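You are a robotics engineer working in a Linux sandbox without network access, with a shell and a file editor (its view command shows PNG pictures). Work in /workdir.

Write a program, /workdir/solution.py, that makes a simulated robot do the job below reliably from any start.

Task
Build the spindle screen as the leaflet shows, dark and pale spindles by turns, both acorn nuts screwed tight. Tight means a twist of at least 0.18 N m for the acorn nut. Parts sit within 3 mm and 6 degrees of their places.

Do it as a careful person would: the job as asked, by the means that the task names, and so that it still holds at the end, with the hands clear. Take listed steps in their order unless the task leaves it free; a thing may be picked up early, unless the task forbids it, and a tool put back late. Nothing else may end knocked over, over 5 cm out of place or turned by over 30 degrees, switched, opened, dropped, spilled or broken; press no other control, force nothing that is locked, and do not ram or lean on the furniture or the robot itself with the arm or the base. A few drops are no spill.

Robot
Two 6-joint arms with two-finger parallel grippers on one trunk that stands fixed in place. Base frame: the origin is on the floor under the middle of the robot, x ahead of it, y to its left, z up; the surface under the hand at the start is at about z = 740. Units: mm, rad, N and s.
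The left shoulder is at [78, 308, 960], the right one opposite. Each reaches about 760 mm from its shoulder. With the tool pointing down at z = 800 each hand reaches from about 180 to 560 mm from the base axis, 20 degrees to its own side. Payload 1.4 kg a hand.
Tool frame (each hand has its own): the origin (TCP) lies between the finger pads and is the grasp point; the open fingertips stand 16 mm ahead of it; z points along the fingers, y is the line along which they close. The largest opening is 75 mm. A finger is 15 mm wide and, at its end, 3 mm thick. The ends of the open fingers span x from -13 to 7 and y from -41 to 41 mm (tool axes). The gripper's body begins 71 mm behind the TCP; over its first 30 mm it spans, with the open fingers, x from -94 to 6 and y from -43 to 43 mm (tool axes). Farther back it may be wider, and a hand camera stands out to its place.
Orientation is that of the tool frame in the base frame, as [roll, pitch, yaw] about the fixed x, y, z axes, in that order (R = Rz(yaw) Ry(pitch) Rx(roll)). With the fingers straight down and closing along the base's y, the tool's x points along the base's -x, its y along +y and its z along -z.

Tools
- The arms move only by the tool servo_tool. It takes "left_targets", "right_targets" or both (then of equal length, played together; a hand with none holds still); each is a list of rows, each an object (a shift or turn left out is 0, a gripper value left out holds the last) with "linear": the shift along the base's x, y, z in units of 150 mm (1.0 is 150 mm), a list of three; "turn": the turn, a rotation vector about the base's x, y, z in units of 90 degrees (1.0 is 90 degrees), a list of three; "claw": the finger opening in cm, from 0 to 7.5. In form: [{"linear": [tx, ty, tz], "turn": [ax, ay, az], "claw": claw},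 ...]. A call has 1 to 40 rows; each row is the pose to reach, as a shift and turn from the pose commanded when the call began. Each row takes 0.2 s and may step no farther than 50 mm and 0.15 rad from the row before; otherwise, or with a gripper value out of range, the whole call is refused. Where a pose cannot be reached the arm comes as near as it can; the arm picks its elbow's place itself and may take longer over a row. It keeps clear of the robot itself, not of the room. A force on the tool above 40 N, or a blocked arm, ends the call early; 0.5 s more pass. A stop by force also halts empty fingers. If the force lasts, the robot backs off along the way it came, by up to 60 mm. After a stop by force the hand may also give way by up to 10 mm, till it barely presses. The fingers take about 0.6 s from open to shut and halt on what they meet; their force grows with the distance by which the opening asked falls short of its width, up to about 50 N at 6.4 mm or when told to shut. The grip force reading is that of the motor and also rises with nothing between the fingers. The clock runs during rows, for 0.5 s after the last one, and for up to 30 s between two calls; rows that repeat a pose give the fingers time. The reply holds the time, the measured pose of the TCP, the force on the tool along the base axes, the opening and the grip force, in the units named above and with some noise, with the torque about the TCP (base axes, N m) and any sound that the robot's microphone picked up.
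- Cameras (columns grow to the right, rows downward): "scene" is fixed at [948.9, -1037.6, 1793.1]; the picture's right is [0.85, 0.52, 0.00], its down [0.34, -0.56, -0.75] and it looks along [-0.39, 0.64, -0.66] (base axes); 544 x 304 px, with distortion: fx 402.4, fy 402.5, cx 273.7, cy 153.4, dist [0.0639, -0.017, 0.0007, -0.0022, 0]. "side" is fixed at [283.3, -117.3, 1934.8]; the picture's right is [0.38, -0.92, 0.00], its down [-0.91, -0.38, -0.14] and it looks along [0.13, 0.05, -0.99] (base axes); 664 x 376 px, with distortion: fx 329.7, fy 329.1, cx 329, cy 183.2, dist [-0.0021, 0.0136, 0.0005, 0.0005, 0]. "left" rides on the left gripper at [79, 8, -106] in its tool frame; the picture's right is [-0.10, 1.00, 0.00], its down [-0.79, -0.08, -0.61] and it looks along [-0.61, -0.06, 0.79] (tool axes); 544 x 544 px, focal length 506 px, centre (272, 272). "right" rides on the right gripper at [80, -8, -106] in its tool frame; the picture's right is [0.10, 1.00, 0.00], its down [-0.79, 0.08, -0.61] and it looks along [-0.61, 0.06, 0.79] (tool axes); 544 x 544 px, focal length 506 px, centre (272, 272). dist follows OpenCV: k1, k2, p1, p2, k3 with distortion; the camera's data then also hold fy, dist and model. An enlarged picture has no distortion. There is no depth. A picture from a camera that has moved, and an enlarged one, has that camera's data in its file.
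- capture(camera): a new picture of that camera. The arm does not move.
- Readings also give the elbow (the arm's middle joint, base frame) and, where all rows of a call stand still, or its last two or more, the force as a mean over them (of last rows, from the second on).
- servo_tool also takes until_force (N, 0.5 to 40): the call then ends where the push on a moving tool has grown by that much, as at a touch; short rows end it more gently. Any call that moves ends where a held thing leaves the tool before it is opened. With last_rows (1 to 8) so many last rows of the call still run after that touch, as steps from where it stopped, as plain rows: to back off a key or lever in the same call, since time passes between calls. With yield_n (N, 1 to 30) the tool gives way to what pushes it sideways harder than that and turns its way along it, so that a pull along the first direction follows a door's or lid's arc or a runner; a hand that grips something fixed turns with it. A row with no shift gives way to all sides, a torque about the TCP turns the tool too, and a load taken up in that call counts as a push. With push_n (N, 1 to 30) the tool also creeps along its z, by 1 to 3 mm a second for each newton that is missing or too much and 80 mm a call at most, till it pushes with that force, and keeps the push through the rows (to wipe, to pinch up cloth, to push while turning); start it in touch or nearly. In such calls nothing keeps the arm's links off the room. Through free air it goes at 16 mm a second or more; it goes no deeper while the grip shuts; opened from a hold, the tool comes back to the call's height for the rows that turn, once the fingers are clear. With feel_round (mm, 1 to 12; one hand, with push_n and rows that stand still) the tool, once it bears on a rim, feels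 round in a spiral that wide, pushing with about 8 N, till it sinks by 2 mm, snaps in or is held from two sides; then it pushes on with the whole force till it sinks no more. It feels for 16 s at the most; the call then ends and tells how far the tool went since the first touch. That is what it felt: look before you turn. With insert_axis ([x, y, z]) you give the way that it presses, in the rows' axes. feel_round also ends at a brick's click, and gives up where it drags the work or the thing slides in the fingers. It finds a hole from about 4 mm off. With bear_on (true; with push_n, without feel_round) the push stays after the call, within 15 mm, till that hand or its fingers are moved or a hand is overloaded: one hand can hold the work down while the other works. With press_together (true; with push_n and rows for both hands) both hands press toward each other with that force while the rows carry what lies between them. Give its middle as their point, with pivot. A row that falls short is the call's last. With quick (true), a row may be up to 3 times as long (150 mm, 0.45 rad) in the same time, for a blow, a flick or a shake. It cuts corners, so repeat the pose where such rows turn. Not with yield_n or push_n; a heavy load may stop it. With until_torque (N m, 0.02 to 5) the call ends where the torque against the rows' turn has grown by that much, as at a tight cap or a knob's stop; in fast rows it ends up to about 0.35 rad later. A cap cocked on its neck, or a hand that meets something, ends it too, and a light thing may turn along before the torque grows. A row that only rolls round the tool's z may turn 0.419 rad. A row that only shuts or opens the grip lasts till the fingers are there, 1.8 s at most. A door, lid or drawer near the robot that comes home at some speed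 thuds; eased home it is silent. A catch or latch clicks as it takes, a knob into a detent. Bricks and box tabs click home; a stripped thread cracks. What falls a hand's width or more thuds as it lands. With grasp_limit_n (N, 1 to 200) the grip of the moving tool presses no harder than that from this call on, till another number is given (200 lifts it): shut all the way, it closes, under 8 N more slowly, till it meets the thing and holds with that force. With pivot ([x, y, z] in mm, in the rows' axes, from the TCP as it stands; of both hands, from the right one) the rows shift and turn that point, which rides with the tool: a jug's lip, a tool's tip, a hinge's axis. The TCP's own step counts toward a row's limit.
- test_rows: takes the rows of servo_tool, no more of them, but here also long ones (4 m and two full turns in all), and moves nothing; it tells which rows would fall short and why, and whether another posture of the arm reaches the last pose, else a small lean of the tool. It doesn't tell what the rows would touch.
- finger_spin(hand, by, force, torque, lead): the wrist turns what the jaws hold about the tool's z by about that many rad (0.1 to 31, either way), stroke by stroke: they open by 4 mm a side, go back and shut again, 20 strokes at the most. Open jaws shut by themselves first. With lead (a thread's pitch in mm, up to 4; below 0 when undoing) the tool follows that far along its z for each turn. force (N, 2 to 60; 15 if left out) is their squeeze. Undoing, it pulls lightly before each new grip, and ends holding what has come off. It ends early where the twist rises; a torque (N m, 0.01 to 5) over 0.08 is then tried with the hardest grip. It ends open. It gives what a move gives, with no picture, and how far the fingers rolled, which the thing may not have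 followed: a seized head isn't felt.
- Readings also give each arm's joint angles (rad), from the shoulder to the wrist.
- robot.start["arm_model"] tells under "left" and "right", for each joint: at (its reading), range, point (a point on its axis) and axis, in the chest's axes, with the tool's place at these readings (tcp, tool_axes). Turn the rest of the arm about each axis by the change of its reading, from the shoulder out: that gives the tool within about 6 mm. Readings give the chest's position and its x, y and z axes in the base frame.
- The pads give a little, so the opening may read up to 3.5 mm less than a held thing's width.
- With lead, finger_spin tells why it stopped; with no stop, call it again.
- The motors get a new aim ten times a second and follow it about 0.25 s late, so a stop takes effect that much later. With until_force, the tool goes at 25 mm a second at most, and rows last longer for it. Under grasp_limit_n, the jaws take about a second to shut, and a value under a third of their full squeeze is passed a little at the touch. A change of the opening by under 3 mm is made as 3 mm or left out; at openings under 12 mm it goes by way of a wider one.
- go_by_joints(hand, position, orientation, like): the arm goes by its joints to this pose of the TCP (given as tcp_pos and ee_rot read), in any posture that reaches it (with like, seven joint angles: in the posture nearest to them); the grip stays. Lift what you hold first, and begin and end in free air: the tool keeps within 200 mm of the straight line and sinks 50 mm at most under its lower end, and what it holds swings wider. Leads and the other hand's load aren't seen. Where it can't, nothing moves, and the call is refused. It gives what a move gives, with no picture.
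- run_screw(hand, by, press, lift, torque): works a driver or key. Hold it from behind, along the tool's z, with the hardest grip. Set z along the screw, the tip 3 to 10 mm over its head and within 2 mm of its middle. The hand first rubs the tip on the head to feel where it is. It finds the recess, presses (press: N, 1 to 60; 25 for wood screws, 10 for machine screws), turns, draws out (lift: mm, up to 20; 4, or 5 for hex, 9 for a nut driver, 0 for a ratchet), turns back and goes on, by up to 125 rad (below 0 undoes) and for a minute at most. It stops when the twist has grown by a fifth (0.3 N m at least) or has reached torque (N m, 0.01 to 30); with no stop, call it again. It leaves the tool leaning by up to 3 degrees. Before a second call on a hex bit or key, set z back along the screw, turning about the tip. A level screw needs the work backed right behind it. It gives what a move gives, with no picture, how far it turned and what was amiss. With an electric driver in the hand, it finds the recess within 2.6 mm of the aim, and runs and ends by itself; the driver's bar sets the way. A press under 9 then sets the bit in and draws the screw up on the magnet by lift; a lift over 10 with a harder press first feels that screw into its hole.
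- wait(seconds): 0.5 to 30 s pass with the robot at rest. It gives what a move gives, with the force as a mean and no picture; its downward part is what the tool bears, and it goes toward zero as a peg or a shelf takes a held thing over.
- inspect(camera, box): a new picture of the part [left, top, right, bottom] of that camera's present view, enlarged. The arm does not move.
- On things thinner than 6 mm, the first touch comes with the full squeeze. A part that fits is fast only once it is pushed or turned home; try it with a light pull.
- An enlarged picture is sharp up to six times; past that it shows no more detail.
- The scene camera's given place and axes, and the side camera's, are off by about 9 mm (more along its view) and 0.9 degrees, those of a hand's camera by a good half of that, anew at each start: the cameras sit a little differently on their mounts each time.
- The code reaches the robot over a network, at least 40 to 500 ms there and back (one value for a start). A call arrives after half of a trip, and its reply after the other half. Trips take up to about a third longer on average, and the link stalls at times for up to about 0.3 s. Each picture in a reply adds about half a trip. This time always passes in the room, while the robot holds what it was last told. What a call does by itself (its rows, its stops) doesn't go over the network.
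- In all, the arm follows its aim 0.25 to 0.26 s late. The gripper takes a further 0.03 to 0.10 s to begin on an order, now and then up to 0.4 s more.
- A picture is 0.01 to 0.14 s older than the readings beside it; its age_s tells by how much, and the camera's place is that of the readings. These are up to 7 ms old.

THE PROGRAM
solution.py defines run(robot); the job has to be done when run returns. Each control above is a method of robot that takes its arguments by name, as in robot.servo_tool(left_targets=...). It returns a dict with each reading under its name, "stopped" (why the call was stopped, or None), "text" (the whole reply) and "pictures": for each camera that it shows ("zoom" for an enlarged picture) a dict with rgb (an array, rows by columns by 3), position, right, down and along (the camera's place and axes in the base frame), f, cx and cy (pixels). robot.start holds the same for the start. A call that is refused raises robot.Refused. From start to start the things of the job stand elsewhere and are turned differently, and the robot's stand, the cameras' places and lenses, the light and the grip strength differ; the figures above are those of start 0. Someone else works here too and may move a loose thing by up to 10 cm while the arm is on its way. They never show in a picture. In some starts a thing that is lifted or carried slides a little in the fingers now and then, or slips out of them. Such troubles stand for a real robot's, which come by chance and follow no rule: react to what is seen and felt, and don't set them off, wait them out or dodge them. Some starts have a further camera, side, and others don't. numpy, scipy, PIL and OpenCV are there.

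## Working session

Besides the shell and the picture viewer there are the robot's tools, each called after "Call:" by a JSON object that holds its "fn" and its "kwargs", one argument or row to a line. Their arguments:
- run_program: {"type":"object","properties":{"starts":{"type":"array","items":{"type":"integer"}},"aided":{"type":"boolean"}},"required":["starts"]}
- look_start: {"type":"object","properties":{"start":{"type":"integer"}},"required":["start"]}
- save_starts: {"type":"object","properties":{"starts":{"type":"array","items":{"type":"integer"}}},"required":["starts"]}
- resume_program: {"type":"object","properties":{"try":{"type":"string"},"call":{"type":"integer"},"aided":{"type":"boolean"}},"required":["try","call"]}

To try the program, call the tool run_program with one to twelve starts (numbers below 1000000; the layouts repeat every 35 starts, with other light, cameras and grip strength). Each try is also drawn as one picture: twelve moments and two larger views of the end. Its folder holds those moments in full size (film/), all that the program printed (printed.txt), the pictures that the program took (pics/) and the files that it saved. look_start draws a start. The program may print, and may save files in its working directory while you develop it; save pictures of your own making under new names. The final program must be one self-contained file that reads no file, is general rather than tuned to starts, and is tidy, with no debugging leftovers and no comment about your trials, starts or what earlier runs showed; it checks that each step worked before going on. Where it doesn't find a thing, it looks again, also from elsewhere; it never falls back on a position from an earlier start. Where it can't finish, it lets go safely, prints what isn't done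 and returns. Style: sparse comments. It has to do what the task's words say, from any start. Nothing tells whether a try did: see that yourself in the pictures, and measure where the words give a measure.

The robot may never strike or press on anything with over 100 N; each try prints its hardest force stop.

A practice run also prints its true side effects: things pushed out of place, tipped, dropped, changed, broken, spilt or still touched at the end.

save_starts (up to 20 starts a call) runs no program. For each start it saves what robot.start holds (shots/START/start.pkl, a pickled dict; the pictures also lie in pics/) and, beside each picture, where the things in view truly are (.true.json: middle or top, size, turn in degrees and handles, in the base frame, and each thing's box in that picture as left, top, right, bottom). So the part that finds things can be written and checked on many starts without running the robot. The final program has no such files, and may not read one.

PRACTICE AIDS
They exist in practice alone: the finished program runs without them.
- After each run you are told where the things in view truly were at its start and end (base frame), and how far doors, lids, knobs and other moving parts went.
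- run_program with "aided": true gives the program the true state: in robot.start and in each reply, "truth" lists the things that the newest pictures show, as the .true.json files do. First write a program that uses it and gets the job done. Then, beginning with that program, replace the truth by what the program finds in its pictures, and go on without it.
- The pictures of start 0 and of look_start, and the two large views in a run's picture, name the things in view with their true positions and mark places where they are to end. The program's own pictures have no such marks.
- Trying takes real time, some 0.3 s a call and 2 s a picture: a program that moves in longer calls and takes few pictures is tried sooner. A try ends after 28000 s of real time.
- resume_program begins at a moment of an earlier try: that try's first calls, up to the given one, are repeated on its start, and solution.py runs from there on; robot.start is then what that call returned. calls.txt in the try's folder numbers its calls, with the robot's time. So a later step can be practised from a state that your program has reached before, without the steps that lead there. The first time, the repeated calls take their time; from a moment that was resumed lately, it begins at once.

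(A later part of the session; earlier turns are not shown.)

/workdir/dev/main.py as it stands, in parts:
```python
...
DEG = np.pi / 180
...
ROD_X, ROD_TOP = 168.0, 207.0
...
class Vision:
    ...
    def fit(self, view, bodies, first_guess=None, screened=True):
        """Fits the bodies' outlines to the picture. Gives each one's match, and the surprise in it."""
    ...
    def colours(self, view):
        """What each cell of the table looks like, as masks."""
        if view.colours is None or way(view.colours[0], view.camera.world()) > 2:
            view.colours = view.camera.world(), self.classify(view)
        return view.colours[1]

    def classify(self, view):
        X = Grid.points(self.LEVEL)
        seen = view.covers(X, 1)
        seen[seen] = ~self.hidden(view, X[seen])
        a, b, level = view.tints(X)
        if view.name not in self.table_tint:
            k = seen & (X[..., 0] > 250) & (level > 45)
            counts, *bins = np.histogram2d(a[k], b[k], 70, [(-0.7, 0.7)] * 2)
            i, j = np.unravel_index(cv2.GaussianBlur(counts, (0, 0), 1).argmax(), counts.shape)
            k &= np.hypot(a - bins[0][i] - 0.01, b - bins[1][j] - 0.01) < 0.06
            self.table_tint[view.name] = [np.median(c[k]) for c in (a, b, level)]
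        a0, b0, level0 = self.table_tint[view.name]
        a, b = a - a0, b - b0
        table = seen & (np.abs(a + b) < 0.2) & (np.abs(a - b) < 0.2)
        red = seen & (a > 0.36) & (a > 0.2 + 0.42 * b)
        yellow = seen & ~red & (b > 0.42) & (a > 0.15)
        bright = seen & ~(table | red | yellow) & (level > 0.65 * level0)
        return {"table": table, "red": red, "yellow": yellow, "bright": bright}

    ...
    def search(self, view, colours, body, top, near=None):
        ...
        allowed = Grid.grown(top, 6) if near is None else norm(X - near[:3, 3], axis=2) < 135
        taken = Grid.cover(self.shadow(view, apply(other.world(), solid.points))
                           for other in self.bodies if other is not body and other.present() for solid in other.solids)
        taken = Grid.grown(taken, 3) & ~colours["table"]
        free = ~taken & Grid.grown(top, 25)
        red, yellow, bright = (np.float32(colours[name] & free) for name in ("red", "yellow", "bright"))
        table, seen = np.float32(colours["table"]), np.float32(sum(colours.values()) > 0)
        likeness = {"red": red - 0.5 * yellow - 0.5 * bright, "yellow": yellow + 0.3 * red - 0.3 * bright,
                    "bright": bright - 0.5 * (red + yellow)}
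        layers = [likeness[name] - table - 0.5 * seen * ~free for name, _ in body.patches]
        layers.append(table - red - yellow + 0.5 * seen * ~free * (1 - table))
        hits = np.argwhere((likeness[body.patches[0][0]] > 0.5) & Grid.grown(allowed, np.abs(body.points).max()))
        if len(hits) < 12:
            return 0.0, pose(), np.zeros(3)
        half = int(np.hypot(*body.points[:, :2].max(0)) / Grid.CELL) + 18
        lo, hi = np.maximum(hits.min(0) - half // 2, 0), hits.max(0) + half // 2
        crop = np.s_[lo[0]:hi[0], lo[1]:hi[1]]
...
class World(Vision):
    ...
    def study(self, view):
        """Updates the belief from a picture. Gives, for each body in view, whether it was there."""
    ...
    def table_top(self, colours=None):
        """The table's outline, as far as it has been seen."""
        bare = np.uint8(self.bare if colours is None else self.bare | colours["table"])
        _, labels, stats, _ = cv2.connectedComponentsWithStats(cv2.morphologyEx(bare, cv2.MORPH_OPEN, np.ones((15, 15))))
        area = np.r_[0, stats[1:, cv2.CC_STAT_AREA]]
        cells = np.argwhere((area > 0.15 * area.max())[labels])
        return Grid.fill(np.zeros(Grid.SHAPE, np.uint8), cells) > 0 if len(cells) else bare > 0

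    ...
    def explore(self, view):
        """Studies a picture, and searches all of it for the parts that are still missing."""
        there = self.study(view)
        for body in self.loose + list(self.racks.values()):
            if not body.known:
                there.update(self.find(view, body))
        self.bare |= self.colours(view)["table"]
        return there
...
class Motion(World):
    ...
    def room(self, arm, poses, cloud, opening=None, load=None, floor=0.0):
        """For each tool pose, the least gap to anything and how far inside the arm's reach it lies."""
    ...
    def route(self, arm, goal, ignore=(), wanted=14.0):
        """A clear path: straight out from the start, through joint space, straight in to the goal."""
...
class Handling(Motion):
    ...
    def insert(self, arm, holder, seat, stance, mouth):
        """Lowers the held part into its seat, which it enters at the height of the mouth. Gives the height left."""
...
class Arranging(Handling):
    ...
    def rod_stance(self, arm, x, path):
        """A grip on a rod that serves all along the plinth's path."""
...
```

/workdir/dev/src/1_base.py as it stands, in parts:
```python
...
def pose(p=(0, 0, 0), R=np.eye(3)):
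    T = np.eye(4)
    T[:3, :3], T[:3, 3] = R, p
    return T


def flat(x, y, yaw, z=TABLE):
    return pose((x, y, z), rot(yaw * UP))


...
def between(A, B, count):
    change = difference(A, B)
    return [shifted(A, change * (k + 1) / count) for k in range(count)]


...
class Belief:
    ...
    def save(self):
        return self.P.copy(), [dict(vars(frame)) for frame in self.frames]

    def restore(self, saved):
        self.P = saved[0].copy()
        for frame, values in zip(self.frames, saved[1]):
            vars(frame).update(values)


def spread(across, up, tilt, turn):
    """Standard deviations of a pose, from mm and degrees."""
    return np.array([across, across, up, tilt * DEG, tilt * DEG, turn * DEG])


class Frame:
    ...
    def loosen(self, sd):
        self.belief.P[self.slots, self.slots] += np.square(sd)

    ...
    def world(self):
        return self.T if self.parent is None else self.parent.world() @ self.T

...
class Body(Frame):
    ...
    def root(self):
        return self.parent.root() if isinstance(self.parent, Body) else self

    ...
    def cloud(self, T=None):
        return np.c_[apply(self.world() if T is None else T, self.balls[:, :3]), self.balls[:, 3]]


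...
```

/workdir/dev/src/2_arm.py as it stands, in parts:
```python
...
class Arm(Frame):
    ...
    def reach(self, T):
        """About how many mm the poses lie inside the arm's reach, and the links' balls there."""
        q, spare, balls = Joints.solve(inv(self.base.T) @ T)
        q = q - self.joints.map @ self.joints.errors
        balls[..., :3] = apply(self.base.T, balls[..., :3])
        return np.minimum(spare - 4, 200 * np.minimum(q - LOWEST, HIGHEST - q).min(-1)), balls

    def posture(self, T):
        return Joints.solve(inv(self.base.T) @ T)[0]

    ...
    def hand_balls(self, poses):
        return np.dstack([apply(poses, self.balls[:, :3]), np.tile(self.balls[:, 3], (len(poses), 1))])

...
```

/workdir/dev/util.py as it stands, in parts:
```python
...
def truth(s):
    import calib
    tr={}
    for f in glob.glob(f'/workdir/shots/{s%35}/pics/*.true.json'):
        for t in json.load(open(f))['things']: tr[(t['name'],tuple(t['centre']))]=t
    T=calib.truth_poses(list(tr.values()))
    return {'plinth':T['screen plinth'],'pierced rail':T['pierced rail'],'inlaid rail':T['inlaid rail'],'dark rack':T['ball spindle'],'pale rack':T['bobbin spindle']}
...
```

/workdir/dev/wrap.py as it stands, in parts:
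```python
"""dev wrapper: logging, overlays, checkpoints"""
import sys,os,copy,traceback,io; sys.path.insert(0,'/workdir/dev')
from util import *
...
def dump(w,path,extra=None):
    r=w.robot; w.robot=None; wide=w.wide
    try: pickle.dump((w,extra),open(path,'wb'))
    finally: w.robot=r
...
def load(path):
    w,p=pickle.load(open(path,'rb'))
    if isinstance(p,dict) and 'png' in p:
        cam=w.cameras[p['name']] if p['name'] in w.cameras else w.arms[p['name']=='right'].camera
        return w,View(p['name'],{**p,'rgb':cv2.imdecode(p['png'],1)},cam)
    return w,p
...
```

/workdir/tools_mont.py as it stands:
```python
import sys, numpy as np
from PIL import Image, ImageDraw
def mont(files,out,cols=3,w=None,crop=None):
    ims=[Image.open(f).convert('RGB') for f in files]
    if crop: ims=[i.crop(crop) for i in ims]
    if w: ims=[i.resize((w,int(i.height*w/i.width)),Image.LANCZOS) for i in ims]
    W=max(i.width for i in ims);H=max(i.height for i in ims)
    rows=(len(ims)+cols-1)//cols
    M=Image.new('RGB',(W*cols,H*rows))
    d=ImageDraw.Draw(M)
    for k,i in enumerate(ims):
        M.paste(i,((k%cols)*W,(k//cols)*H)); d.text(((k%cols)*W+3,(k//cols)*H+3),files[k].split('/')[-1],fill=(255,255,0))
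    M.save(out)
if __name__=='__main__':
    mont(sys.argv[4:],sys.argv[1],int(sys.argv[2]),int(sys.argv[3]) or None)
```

View /tmp/m.png

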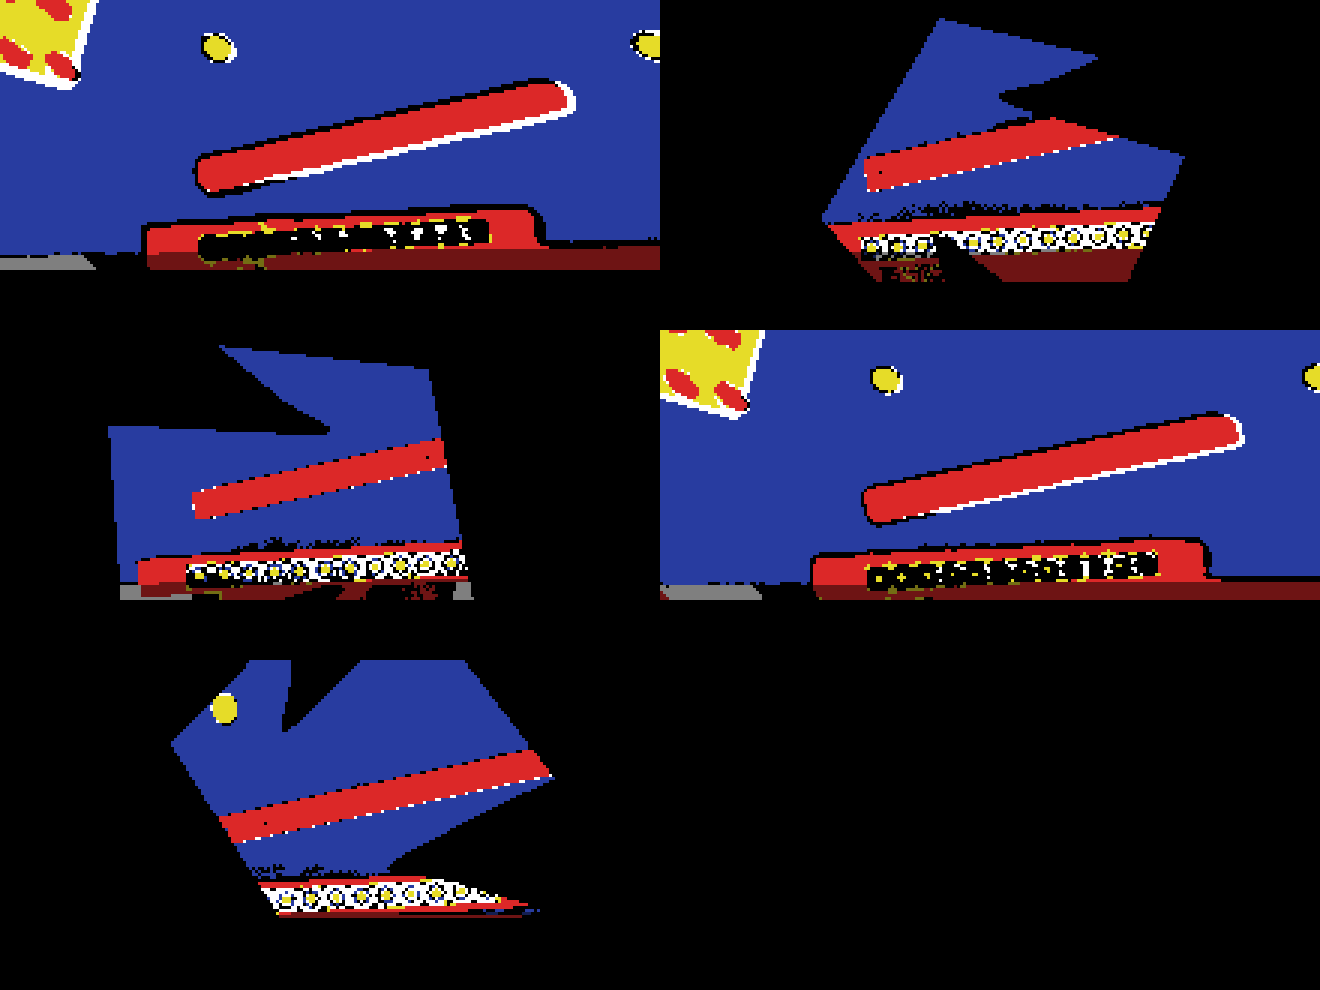

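```bash
cd /workdir; cat > /tmp/e1.py <<'E'
import sys,inspect,textwrap; sys.path.insert(0,'/workdir/dev')
from wrap import *
src_c=textwrap.dedent(inspect.getsource(Vision.classify)); src_s=textwrap.dedent(inspect.getsource(Vision.search))
def variant(level,yel):
    g=dict(vars(M)); exec(src_c.replace('0.65 * level0','%f * level0'%level),g); exec(src_s.replace('bright - 0.5 * (red + yellow)','bright - 0.5 * red + %f * yellow'%yel),g); return g['classify'],g['search']
V=[variant(.65,-.5),variant(.4,-.5),variant(.4,.5)]
runs=sorted(glob.glob('/workdir/runs/02[02]_*'))[int(sys.argv[1])::2]; out=[]
for r in runs:
    s=int(r.split('start')[1]); TP=truth(s)
    for n in (1,2,4,5,9,10):
        w,v=load(r+'/ov/%03d.pkl'%n)
        w.explore(v)
        for b in (w.inlaid,w.pierced):
            k=b.known; b.known=False; row=[]
            for cl,se in V:
                c=cl(w,v); m,T,sd=se(w,v,c,b,w.table_top(c))
                d=inv(TP[b.name])@T; ok=abs(d[1,3])<25 and abs(d[0,3])<200 and abs(d[1,0])<0.15
                row.append((m,ok,sd[0]))
            b.known=k; out.append((s,n,v.name,b.name,row))
pickle.dump(out,open('/tmp/e1_%s.pkl'%sys.argv[1],'wb'))
E
python /tmp/e1.py 0 & python /tmp/e1.py 1; wait; python - <<'E'
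import pickle,numpy as np
o=pickle.load(open('/tmp/e1_0.pkl','rb'))+pickle.load(open('/tmp/e1_1.pkl','rb'))
for name in('inlaid rail','pierced rail'):
  for fixed in (True,False):
    for k in range(3):
        r=np.array([x[4][k] for x in o if x[3]==name and (x[2] in('scene','side'))==fixed])
        print(name,'fixed' if fixed else 'hand',k,'true',int(r[:,1].sum()),np.percentile(r[r[:,1]>0,0],[0,10,25,50]).round(2),'false',np.sort(r[r[:,1]==0,0])[::-1][:6].round(2))
for x in o:
    if x[0] in(1061,11,26,1076,33) and x[3]=='inlaid rail' and x[1] in(1,2,5,10): print(x[:3],[(round(float(a),2),bool(b),round(c)) for a,b,c in x[4]])
E
```

```text
inlaid rail fixed 0 true 28 [0.52 0.6  0.74 0.82] false [0.38 0.38 0.37 0.36]
inlaid rail fixed 1 true 31 [0.38 0.53 0.7  0.8 ] false [0.36]
inlaid rail fixed 2 true 31 [0.41 0.54 0.7  0.8 ] false [0.36]
inlaid rail hand 0 true 29 [0.41 0.44 0.52 0.65] false [0.38 0.37 0.37 0.36 0.36 0.35]
inlaid rail hand 1 true 29 [0.41 0.47 0.6  0.65] false [0.37 0.37 0.37 0.36 0.36 0.35]
inlaid rail hand 2 true 29 [0.42 0.5  0.6  0.66] false [0.37 0.37 0.37 0.36 0.36 0.35]
pierced rail fixed 0 true 31 [0.61 0.9  0.94 0.96] false [0.81]
pierced rail fixed 1 true 31 [0.57 0.88 0.92 0.94] false [0.81]
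pierced rail fixed 2 true 31 [0.57 0.88 0.92 0.94] false [0.81]
pierced rail hand 0 true 35 [0.18 0.5  0.61 0.82] false [0.82 0.73 0.7  0.68 0.67 0.65]
pierced rail hand 1 true 34 [0.37 0.52 0.62 0.82] false [0.82 0.7  0.68 0.65 0.62 0.56]
pierced rail hand 2 true 34 [0.37 0.52 0.62 0.82] false [0.82 0.7  0.68 0.65 0.62 0.56]
(26, 1, 'side') [(0.36, False, 31), (0.38, True, 7), (0.41, True, 7)]
(26, 2, 'scene') [(0.69, True, 5), (0.82, True, 5), (0.84, True, 5)]
(26, 5, 'left') [(0.2, False, 36), (0.29, False, 40), (0.29, False, 40)]
(26, 10, 'right') [(0.37, False, 31), (0.37, False, 31), (0.37, False, 31)]
(1076, 1, 'side') [(0.73, True, 6), (0.76, True, 5), (0.79, True, 5)]
(1076, 2, 'scene') [(0.59, True, 6), (0.74, True, 6), (0.74, True, 6)]
(1076, 5, 'left') [(0.7, True, 8), (0.71, True, 8), (0.75, True, 7)]
(1076, 10, 'right') [(0.66, True, 10), (0.63, True, 11), (0.65, True, 12)]
(11, 1, 'side') [(0.52, True, 6), (0.55, True, 5), (0.56, True, 5)]
(11, 2, 'scene') [(0.37, False, 17), (0.51, True, 5), (0.52, True, 5)]
(11, 5, 'left') [(0.44, True, 9), (0.48, True, 7), (0.51, True, 8)]
(11, 10, 'right') [(0.31, False, 38), (0.31, False, 39), (0.31, False, 39)]
(33, 1, 'side') [(0.85, True, 5), (0.85, True, 5), (0.85, True, 5)]
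(33, 2, 'scene') [(0.83, True, 5), (0.82, True, 4), (0.82, True, 4)]
(33, 5, 'left') [(0.42, True, 65), (0.43, True, 64), (0.45, True, 66)]
(33, 10, 'right') [(0.24, False, 7), (0.24, False, 9), (0.24, False, 9)]
(1061, 1, 'side') [(0.38, False, 6), (0.36, False, 47), (0.36, False, 47)]
(1061, 2, 'scene') [(0.38, False, 44), (0.53, True, 5), (0.54, True, 5)]
(1061, 5, 'left') [(0.41, True, 12), (0.44, True, 12), (0.47, True, 12)]
(1061, 10, 'right') [(0.51, True, 6), (0.55, True, 6), (0.59, True, 6)]
```

```bash
cd /workdir; ls runs/022_start1066 runs/022_start1066/film; sed -n '85,90p' runs/022_start1066/calls.txt | cut -c1-300; python tools_mont.py /tmp/m.png 2 800 $(ls runs/022_start1066/film/* | tail -2)
```

```text
runs/022_start1066:
calls.txt
ck_01.pkl
film
film.png
log.txt
ov
pics
printed.txt
solution.py

runs/022_start1066/film:
00_0s.png
01_26s.png
02_38s.png
03_62s.png
04_80s.png
05_99s.png
06_124s.png
07_138s.png
08_165s.png
09_196s.png
10_220s.png
11_260s.png
85 221.8 s servo_tool
86 227.6 s servo_tool
87 231.2 s servo_tool
88 233.7 s servo_tool
89 236.3 s servo_tool
90 239.0 s servo_tool
```

View /tmp/m.png

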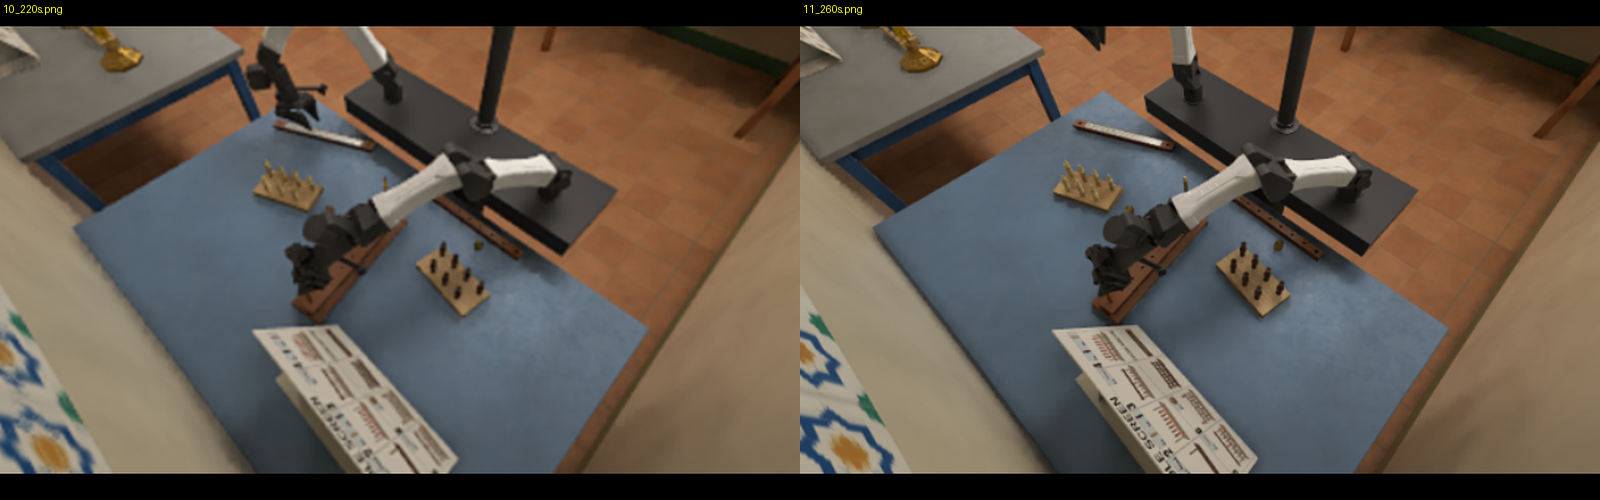

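```bash
cd /workdir; cat > /tmp/a.py <<'E'
import sys; sys.path.insert(0,'/workdir/dev')
from wrap import *
w,v=load('/workdir/runs/022_start1066/ov/024.pkl'); w.study(v)
L,R=w.arms
print('left',L.world()[:3,3],np.degrees(L.posture(L.world())).round())
here=w.plinth.world(); path=[here]+between(here,flat(360,-105,80*DEG),8)
for a,x in((L,ROD_X),(R,-ROD_X)):
    g=w.rod_stance(a,x,path); T=here@g; print(a.name,T[:3,3],T[:3,2],np.degrees(a.posture(T)).round())
door=w.door(R,T,[],32)
p=w.route(R,door); print(len(p) if p else p)
cl=L.cloud()
if p:
  g=w.room(R,p+[T],cl,floor=-99)[0]; print(g.round())
  for P in (p[-6],p[-3],p[-1],T):
    b=np.vstack([R.reach(P)[1],R.hand_balls(P[None])[0]]); d=norm(b[:,None,:3]-cl[None,:,:3],axis=2)-b[:,None,3]-cl[None,:,3]; i,j=np.unravel_index(d.argmin(),d.shape); print(d.min().round(),i,j,b[i].round(),cl[j].round())
E
python /tmp/a.py
```

```text
left [704.2   31.54 887.26] [-23.  65.  49.   6.  -0.  -1.]
left [711.91  29.27 869.92] [ 0.8  -0.33 -0.5 ] [-23.  70.  41.  10.  -0.  -1.]
right [378.89 -15.34 885.13] [ 0.59 -0.24 -0.77] [51. 28. 95. 44. 37. 70.]
40
[25. 25. 25. 25. 25. 25. 25. 25. 25. 25. 25. 25. 25. 25. 25. 25. 25. 25. 25. 25. 25. 25. 25. 25. 25. 25. 25. 25. 25. 25. 25. 25. 25. 25. 25. 25. 25. 25. 25. 25. 25.]
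56.0 11 6 [ 326.   71. 1144.   40.] [ 376.  170. 1066.   40.]
41.0 11 6 [ 326.   71. 1114.   40.] [ 376.  170. 1066.   40.]
35.0 11 6 [ 326.   71. 1094.   40.] [ 376.  170. 1066.   40.]
34.0 11 6 [ 349.   60. 1055.   40.] [ 376.  170. 1066.   40.]
```

```bash
cd /workdir; grep -h '!!' runs/02[02]_*/log.txt | grep -v "torque grew" | sed -E 's/^\[[0-9]+ [0-9]+s\] //; s/[0-9.]+/N/g' | cut -c1-170 | sort | uniq -c | sort -rn | head; grep -c "other arm" runs/02[02]_*/log.txt | grep -v ":0"; for s in 1067 1082; do grep -B7 -A16 "TROUBLE" runs/022_start$s/log.txt | cut -c1-200; echo; done
```

```text
      7 !! servo_tool None ['right hand out of reach, approached as far as the arm can: row N (row N: joint N at its end (N is at the shoulder); short by N mm and N rad)', "right
      7 !! servo_tool None ['left hand out of reach, approached as far as the arm can: row N (row N: the arm would meet the other arm; short by N mm and N rad)', "left joints all
      5 !! servo_tool stopped in row N (left hand): the held thing left the tool; the commanded pose is now the measured one ["left joints allow a turn about the tool's z of: [N,
      2 !! servo_tool stopped in row N (right hand): the force on the tool passed its limit at N N (the readings are from after the stop); the commanded pose is now the measured 
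      1 !! servo_tool None ['right hand out of reach, approached as far as the arm can: row N (row N: the arm would meet the other arm; short by N mm and N rad)', "right joints a
runs/022_start1066/log.txt:8
[698 1408s]    home 0.93 0.14 [ 0.4 -0.8  4.6]
[699 1409s]    home 2.23 -0.61 [-0.5 -3.1 13.9]
[700 1410s]    left -0.61
[702 1414s] nut [] [168.0, 0.0, 201.0] [-0.4 -0.2 -0.1] [-0.7  0.   0.1]
[702 1414s] SCREW 10.00 34
[704 1420s]   pic 141 left study 0.7s jump 0.5 0.2 n 12 bad ['nut']
[704 1420s] seen False 1.61 [-0.1  0.1 -0. ] [0. 0. 0.]
[704 1420s] TROUBLE Trouble('the nut is not where it was') 
[711 1447s]   pic 142 left study 0.2s jump 0.7 0.1 n 13 bad []
[713 1451s]   pic 143 left study 0.2s jump 0.6 0.1 n 15 bad []
[713 1451s] nut [] [167.96, 0.04, 200.87] [-0.3 -0.3 -0. ] [-0.8  0.   0.1]
[713 1451s] SCREW 10.00 34
[716 1456s]   pic 144 left study 0.5s jump 0.5 0.2 n 12 bad []
[716 1456s] seen True 0.74 [-0.4  0.2  0. ] [0. 0. 0.]
[718 1459s]   pic 145 left study 0.2s jump 0.7 0.2 n 11 bad []
[718 1459s] seen True 0.57 [-0.4  0.   0.2] [0. 0. 0.]
[719 1462s] settled 0.84 [-0.8  0.3  0.1] [ 0.3 -0.   0.2]
[723 1473s]    stroke True 0.00 25.80 0.09 [ 0.5 -1.6  1.6] 162.76
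[726 1485s]    stroke True 0.45 25.30 0.08 [ 3.  -1.3  4.8] 162.89
[729 1496s]    stroke True 0.91 25.40 0.08 [ 1.  -0.4  0.8] 162.87
[731 1499s]   pic 146 left study 0.4s jump 0.6 0.2 n 11 bad []
[731 1499s]    look [168.13, 0.29, 199.25]
[734 1510s]    stroke True 1.36 25.90 0.05 [ 4.5 -2.1  1.6] 163.03
[737 1522s]    stroke True 1.81 25.40 0.10 [ 0.  -0.7  0.6] 162.87

[849 1718s]    proof 0.36 0.28 [ 1.5 -0.3  1.7]
[850 1720s]    proof 0.36 0.28 [ 1.9 -1.1  0.4]
[851 1721s]    proof 0.34 0.26 [ 1.2 -0.9  0.3]
[853 1726s] TIGHT -168.00 306.50
[853 1726s] SCREW 10.00 34
[855 1728s]   pic 162 left study 1.1s jump 0.9 0.5 n 17 bad ['nut']
[855 1728s] seen False 0.46 [-1.4 -0.3 -0. ] [0. 0. 0.]
[855 1728s] TROUBLE Trouble('the nut is not where it was') 
[862 1752s]   pic 163 right study 0.3s jump 1.0 0.3 n 17 bad []
[866 1762s]   pic 164 left study 0.3s jump 0.7 0.2 n 20 bad []
[866 1762s] SCREW 10.00 34
[871 1776s]   pic 165 left study 0.7s jump 0.8 0.2 n 16 bad []
[871 1776s] seen True 0.91 [0.6 0.9 0.4] [0. 0. 0.]
[873 1779s]   pic 166 left study 0.2s jump 0.6 0.1 n 14 bad []
[873 1779s] seen True 0.57 [1.  0.8 0.1] [0. 0. 0.]
[874 1781s] settled 0.76 [-0.5 -0.6  0.1] [0.1 0.2 0.1]
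[878 1788s] !! servo_tool stopped in row 4 (left hand): the torque grew by the amount asked; the commanded pose is now the measured one ["left joints allow a turn about the tool's z of: [3.665, -0.524
[878 1788s]    stroke False 0.00 25.50 -0.17 [-1.5  0.8 -0.1] 1.89
[879 1790s]    proof 0.14 0.06 [-4.3  1.9 -0.2]
[880 1791s]    proof 0.50 0.42 [-0.6  0.3  0.1]
[882 1796s] TIGHT 168.00 1.89
[882 1796s] SCREW 10.00 34
[885 1803s]   pic 167 right study 0.6s jump 0.5 0.1 n 11 bad []
[885 1803s] seen True 0.38 [ 0.3 -0.2  0.4] [0. 0. 0.]
```

```bash
cd /workdir; python tools_mont.py /tmp/m.png 4 480 runs/022_start1067/ov/{140,141,144,145}.jpg runs/022_start1082/ov/{161,162,165,166}.jpg; for d in runs/022_*; do echo "$d: $(awk '/===== 20/,/===== 21/' $d/log.txt | grep -E 'proof|TIGHT' | awk '{if($3=="proof") printf "%s ",$5; else printf "[%s %d] ",$4,$5}')"; done
```

```text
runs/022_start1051: 0.04 0.17 0.19 0.24 0.25 0.31 [168.00 361] -0.02 0.19 0.26 0.21 0.18 0.09 0.12 [-168.00 354] 0.02 0.34 [168.00 3] 
runs/022_start1059: 0.00 0.13 0.26 0.29 0.29 0.37 [168.00 335] -0.08 0.27 0.27 0.28 0.27 0.29 0.23 [-168.00 278] -0.13 0.17 0.53 [168.00 3] 
runs/022_start1060: 0.05 0.14 0.11 0.13 0.13 0.19 0.15 -0.04 0.09 0.27 0.34 [168.00 469] -0.03 0.19 0.23 0.21 0.23 0.23 0.22 -0.06 0.24 0.28 0.22 0.29 0.26 0.25 [-168.00 355] -0.23 0.12 0.50 [168.00 4] 
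runs/022_start1061: 
runs/022_start1066: 
runs/022_start1067: 0.06 0.18 0.26 0.27 0.24 0.27 0.24 [168.00 405] -0.04 0.21 0.25 0.23 0.26 0.27 0.28 [-168.00 388] -0.03 0.27 0.28 0.23 0.16 0.13 0.13 [168.00 4] 
runs/022_start1069: -0.00 0.11 0.20 0.27 0.29 0.32 [168.00 547] 0.05 0.17 0.21 0.21 0.19 0.25 0.22 0.00 0.10 0.24 0.25 0.27 0.24 0.23 [-168.00 133] -0.06 0.22 0.17 0.16 0.12 0.16 0.14 -0.06 0.28 0.18 0.20 0.13 0.12 0.11 [168.00 8] 
runs/022_start1074: 0.00 0.10 0.14 0.11 0.13 0.17 0.21 0.05 0.19 0.26 0.28 0.32 [168.00 317] -0.05 0.23 0.24 0.24 0.25 0.26 0.25 [-168.00 310] -0.12 0.13 0.28 0.32 [168.00 15] 
runs/022_start1076: 0.02 0.11 0.14 0.12 0.15 0.14 0.19 -0.02 0.10 0.28 0.31 [168.00 444] 0.22 0.24 0.21 0.21 0.24 0.24 0.24 0.03 0.23 0.26 0.28 0.17 0.23 0.23 [-168.00 300] -0.03 0.26 0.31 [168.00 3] 
runs/022_start1082: 0.06 0.11 0.16 0.16 0.21 0.24 0.28 [168.00 528] -0.07 0.27 0.22 0.28 0.28 0.28 0.26 [-168.00 306] 0.06 0.42 [168.00 1] 0.03 0.25 0.26 0.26 0.29 0.31 [-168.00 13] 0.10 0.44 [168.00 2] 
```

View /tmp/m.png

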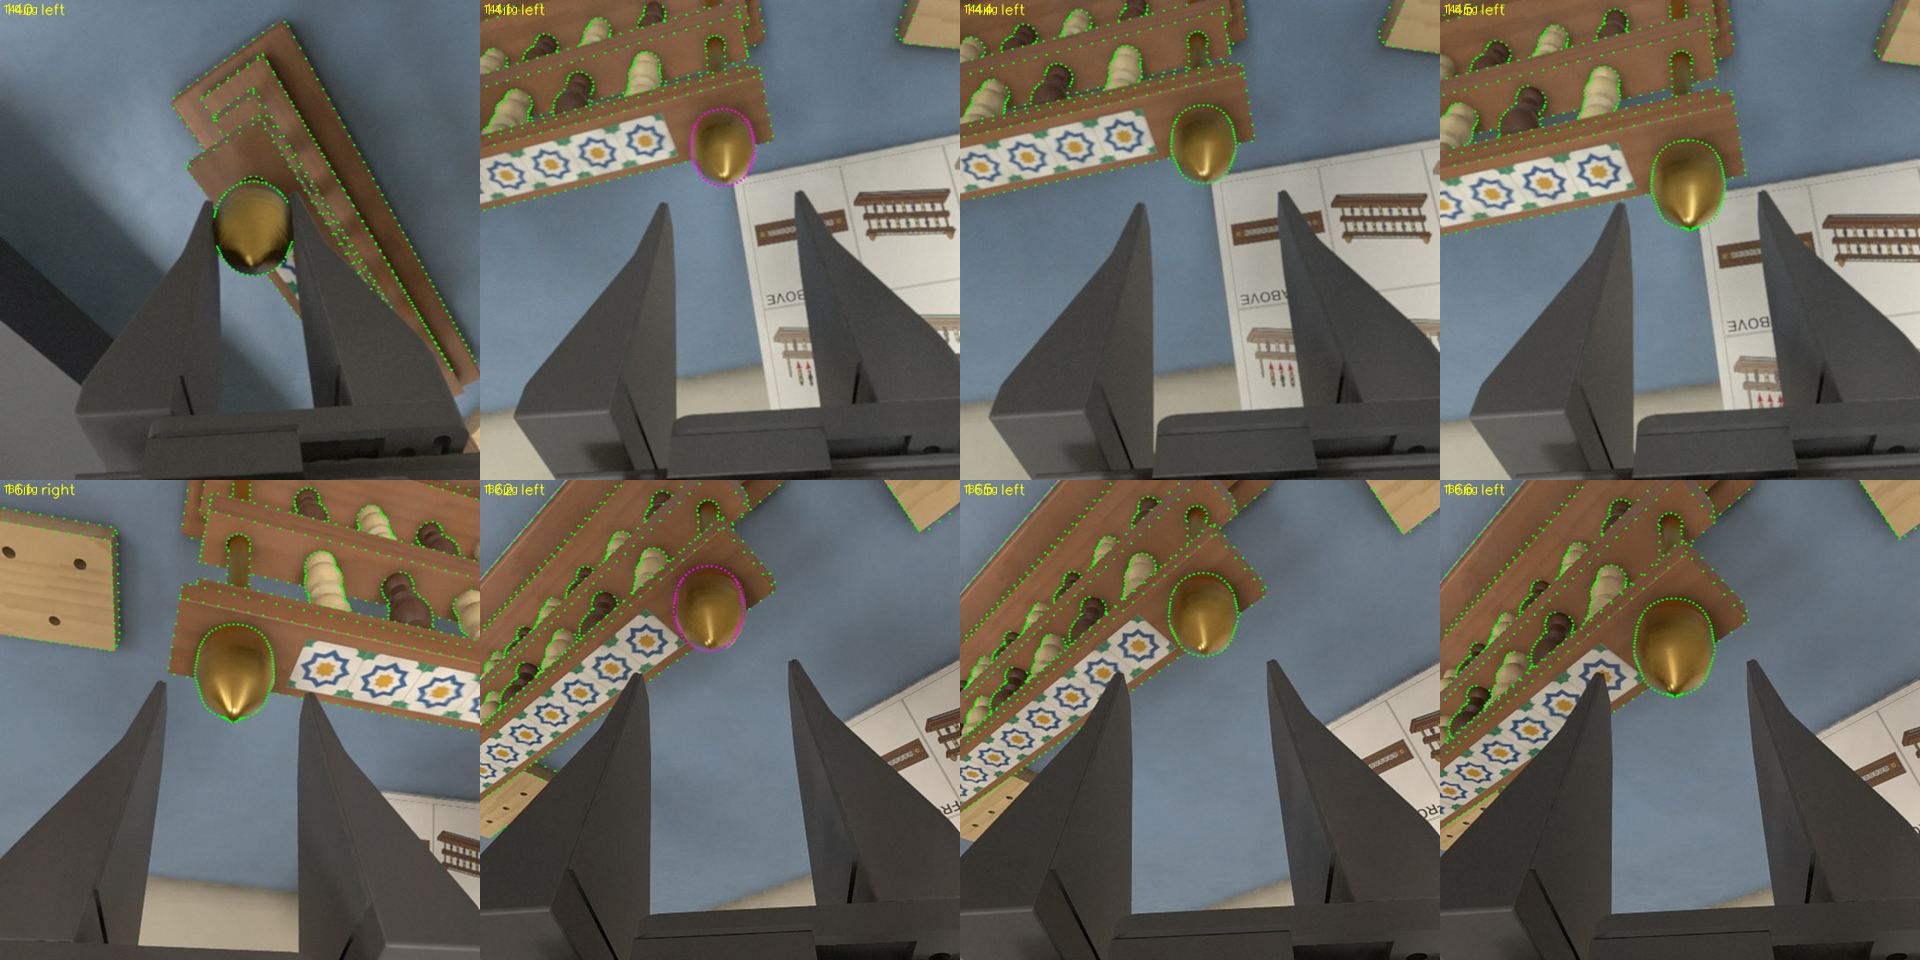

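```bash
cd /workdir; cat > /tmp/e2.py <<'E'
import sys; sys.path.insert(0,'/workdir/dev')
from wrap import *
runs=sorted(glob.glob('/workdir/runs/022_*'))[int(sys.argv[1])::2]; out=[]
for r in runs:
    fs=sorted(glob.glob(r+'/ov/*.pkl'))
    if len(fs)<150 or '1061' in r: continue
    for f in fs[::2]:
        w,v=load(f)
        sv=w.belief.save(); m=w.fit(v,w.bodies)[0]
        for b,(a,n) in m.items():
            kind=b.name.split()[-1]+' '+('table' if b.parent is None else 'hand' if b.parent in w.arms else b.root().name.split()[-1])
            out.append((kind,a,n,f))
        for b in w.nuts:
            if b in m and b.parent is w.plinth and m[b][1]>20:
                w.belief.restore(sv); b.T=pose((-np.sign(b.T[0,3])*9,6,0))@b.T; b.loosen(spread(.3,1,1,0))
                m2=w.fit(v,[b])[0]
                if b in m2: out.append(('nut wrong',*m2[b],f))
pickle.dump(out,open('/tmp/e2_%s.pkl'%sys.argv[1],'wb'))
E
python /tmp/e2.py 0 & python /tmp/e2.py 1; wait; python - <<'E'
import pickle,numpy as np
o=pickle.load(open('/tmp/e2_0.pkl','rb'))+pickle.load(open('/tmp/e2_1.pkl','rb'))
for k in sorted({x[0] for x in o}):
    r=np.array([x[1] for x in o if x[0]==k and x[2]>=25]); print('%-18s'%k,len(r),np.percentile(r,[0,1,5,25,50,95,100]).round(2))
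E
```

```text
nut hand           38 [0.53 0.54 0.58 0.69 0.78 0.96 0.99]
nut plinth         104 [0.3  0.44 0.51 0.68 0.75 0.86 0.94]
nut table          70 [0.08 0.32 0.7  0.84 0.93 1.   1.  ]
nut wrong          103 [0.14 0.15 0.17 0.22 0.28 0.58 0.84]
plinth table       381 [0.29 0.46 0.65 0.79 0.87 0.99 1.  ]
rack table         361 [0.28 0.62 0.79 0.97 1.   1.   1.  ]
rail hand          49 [0.69 0.72 0.78 0.96 0.98 1.   1.  ]
rail plinth        389 [0.31 0.49 0.72 0.83 0.9  0.99 1.  ]
rail table         143 [0.04 0.33 0.49 0.83 0.97 1.   1.  ]
spindle hand       171 [0.28 0.35 0.73 0.88 0.93 0.98 0.99]
spindle plinth     1054 [0.23 0.71 0.82 0.91 0.95 1.   1.  ]
spindle rack       705 [0.06 0.54 0.81 0.9  0.95 1.   1.  ]
```

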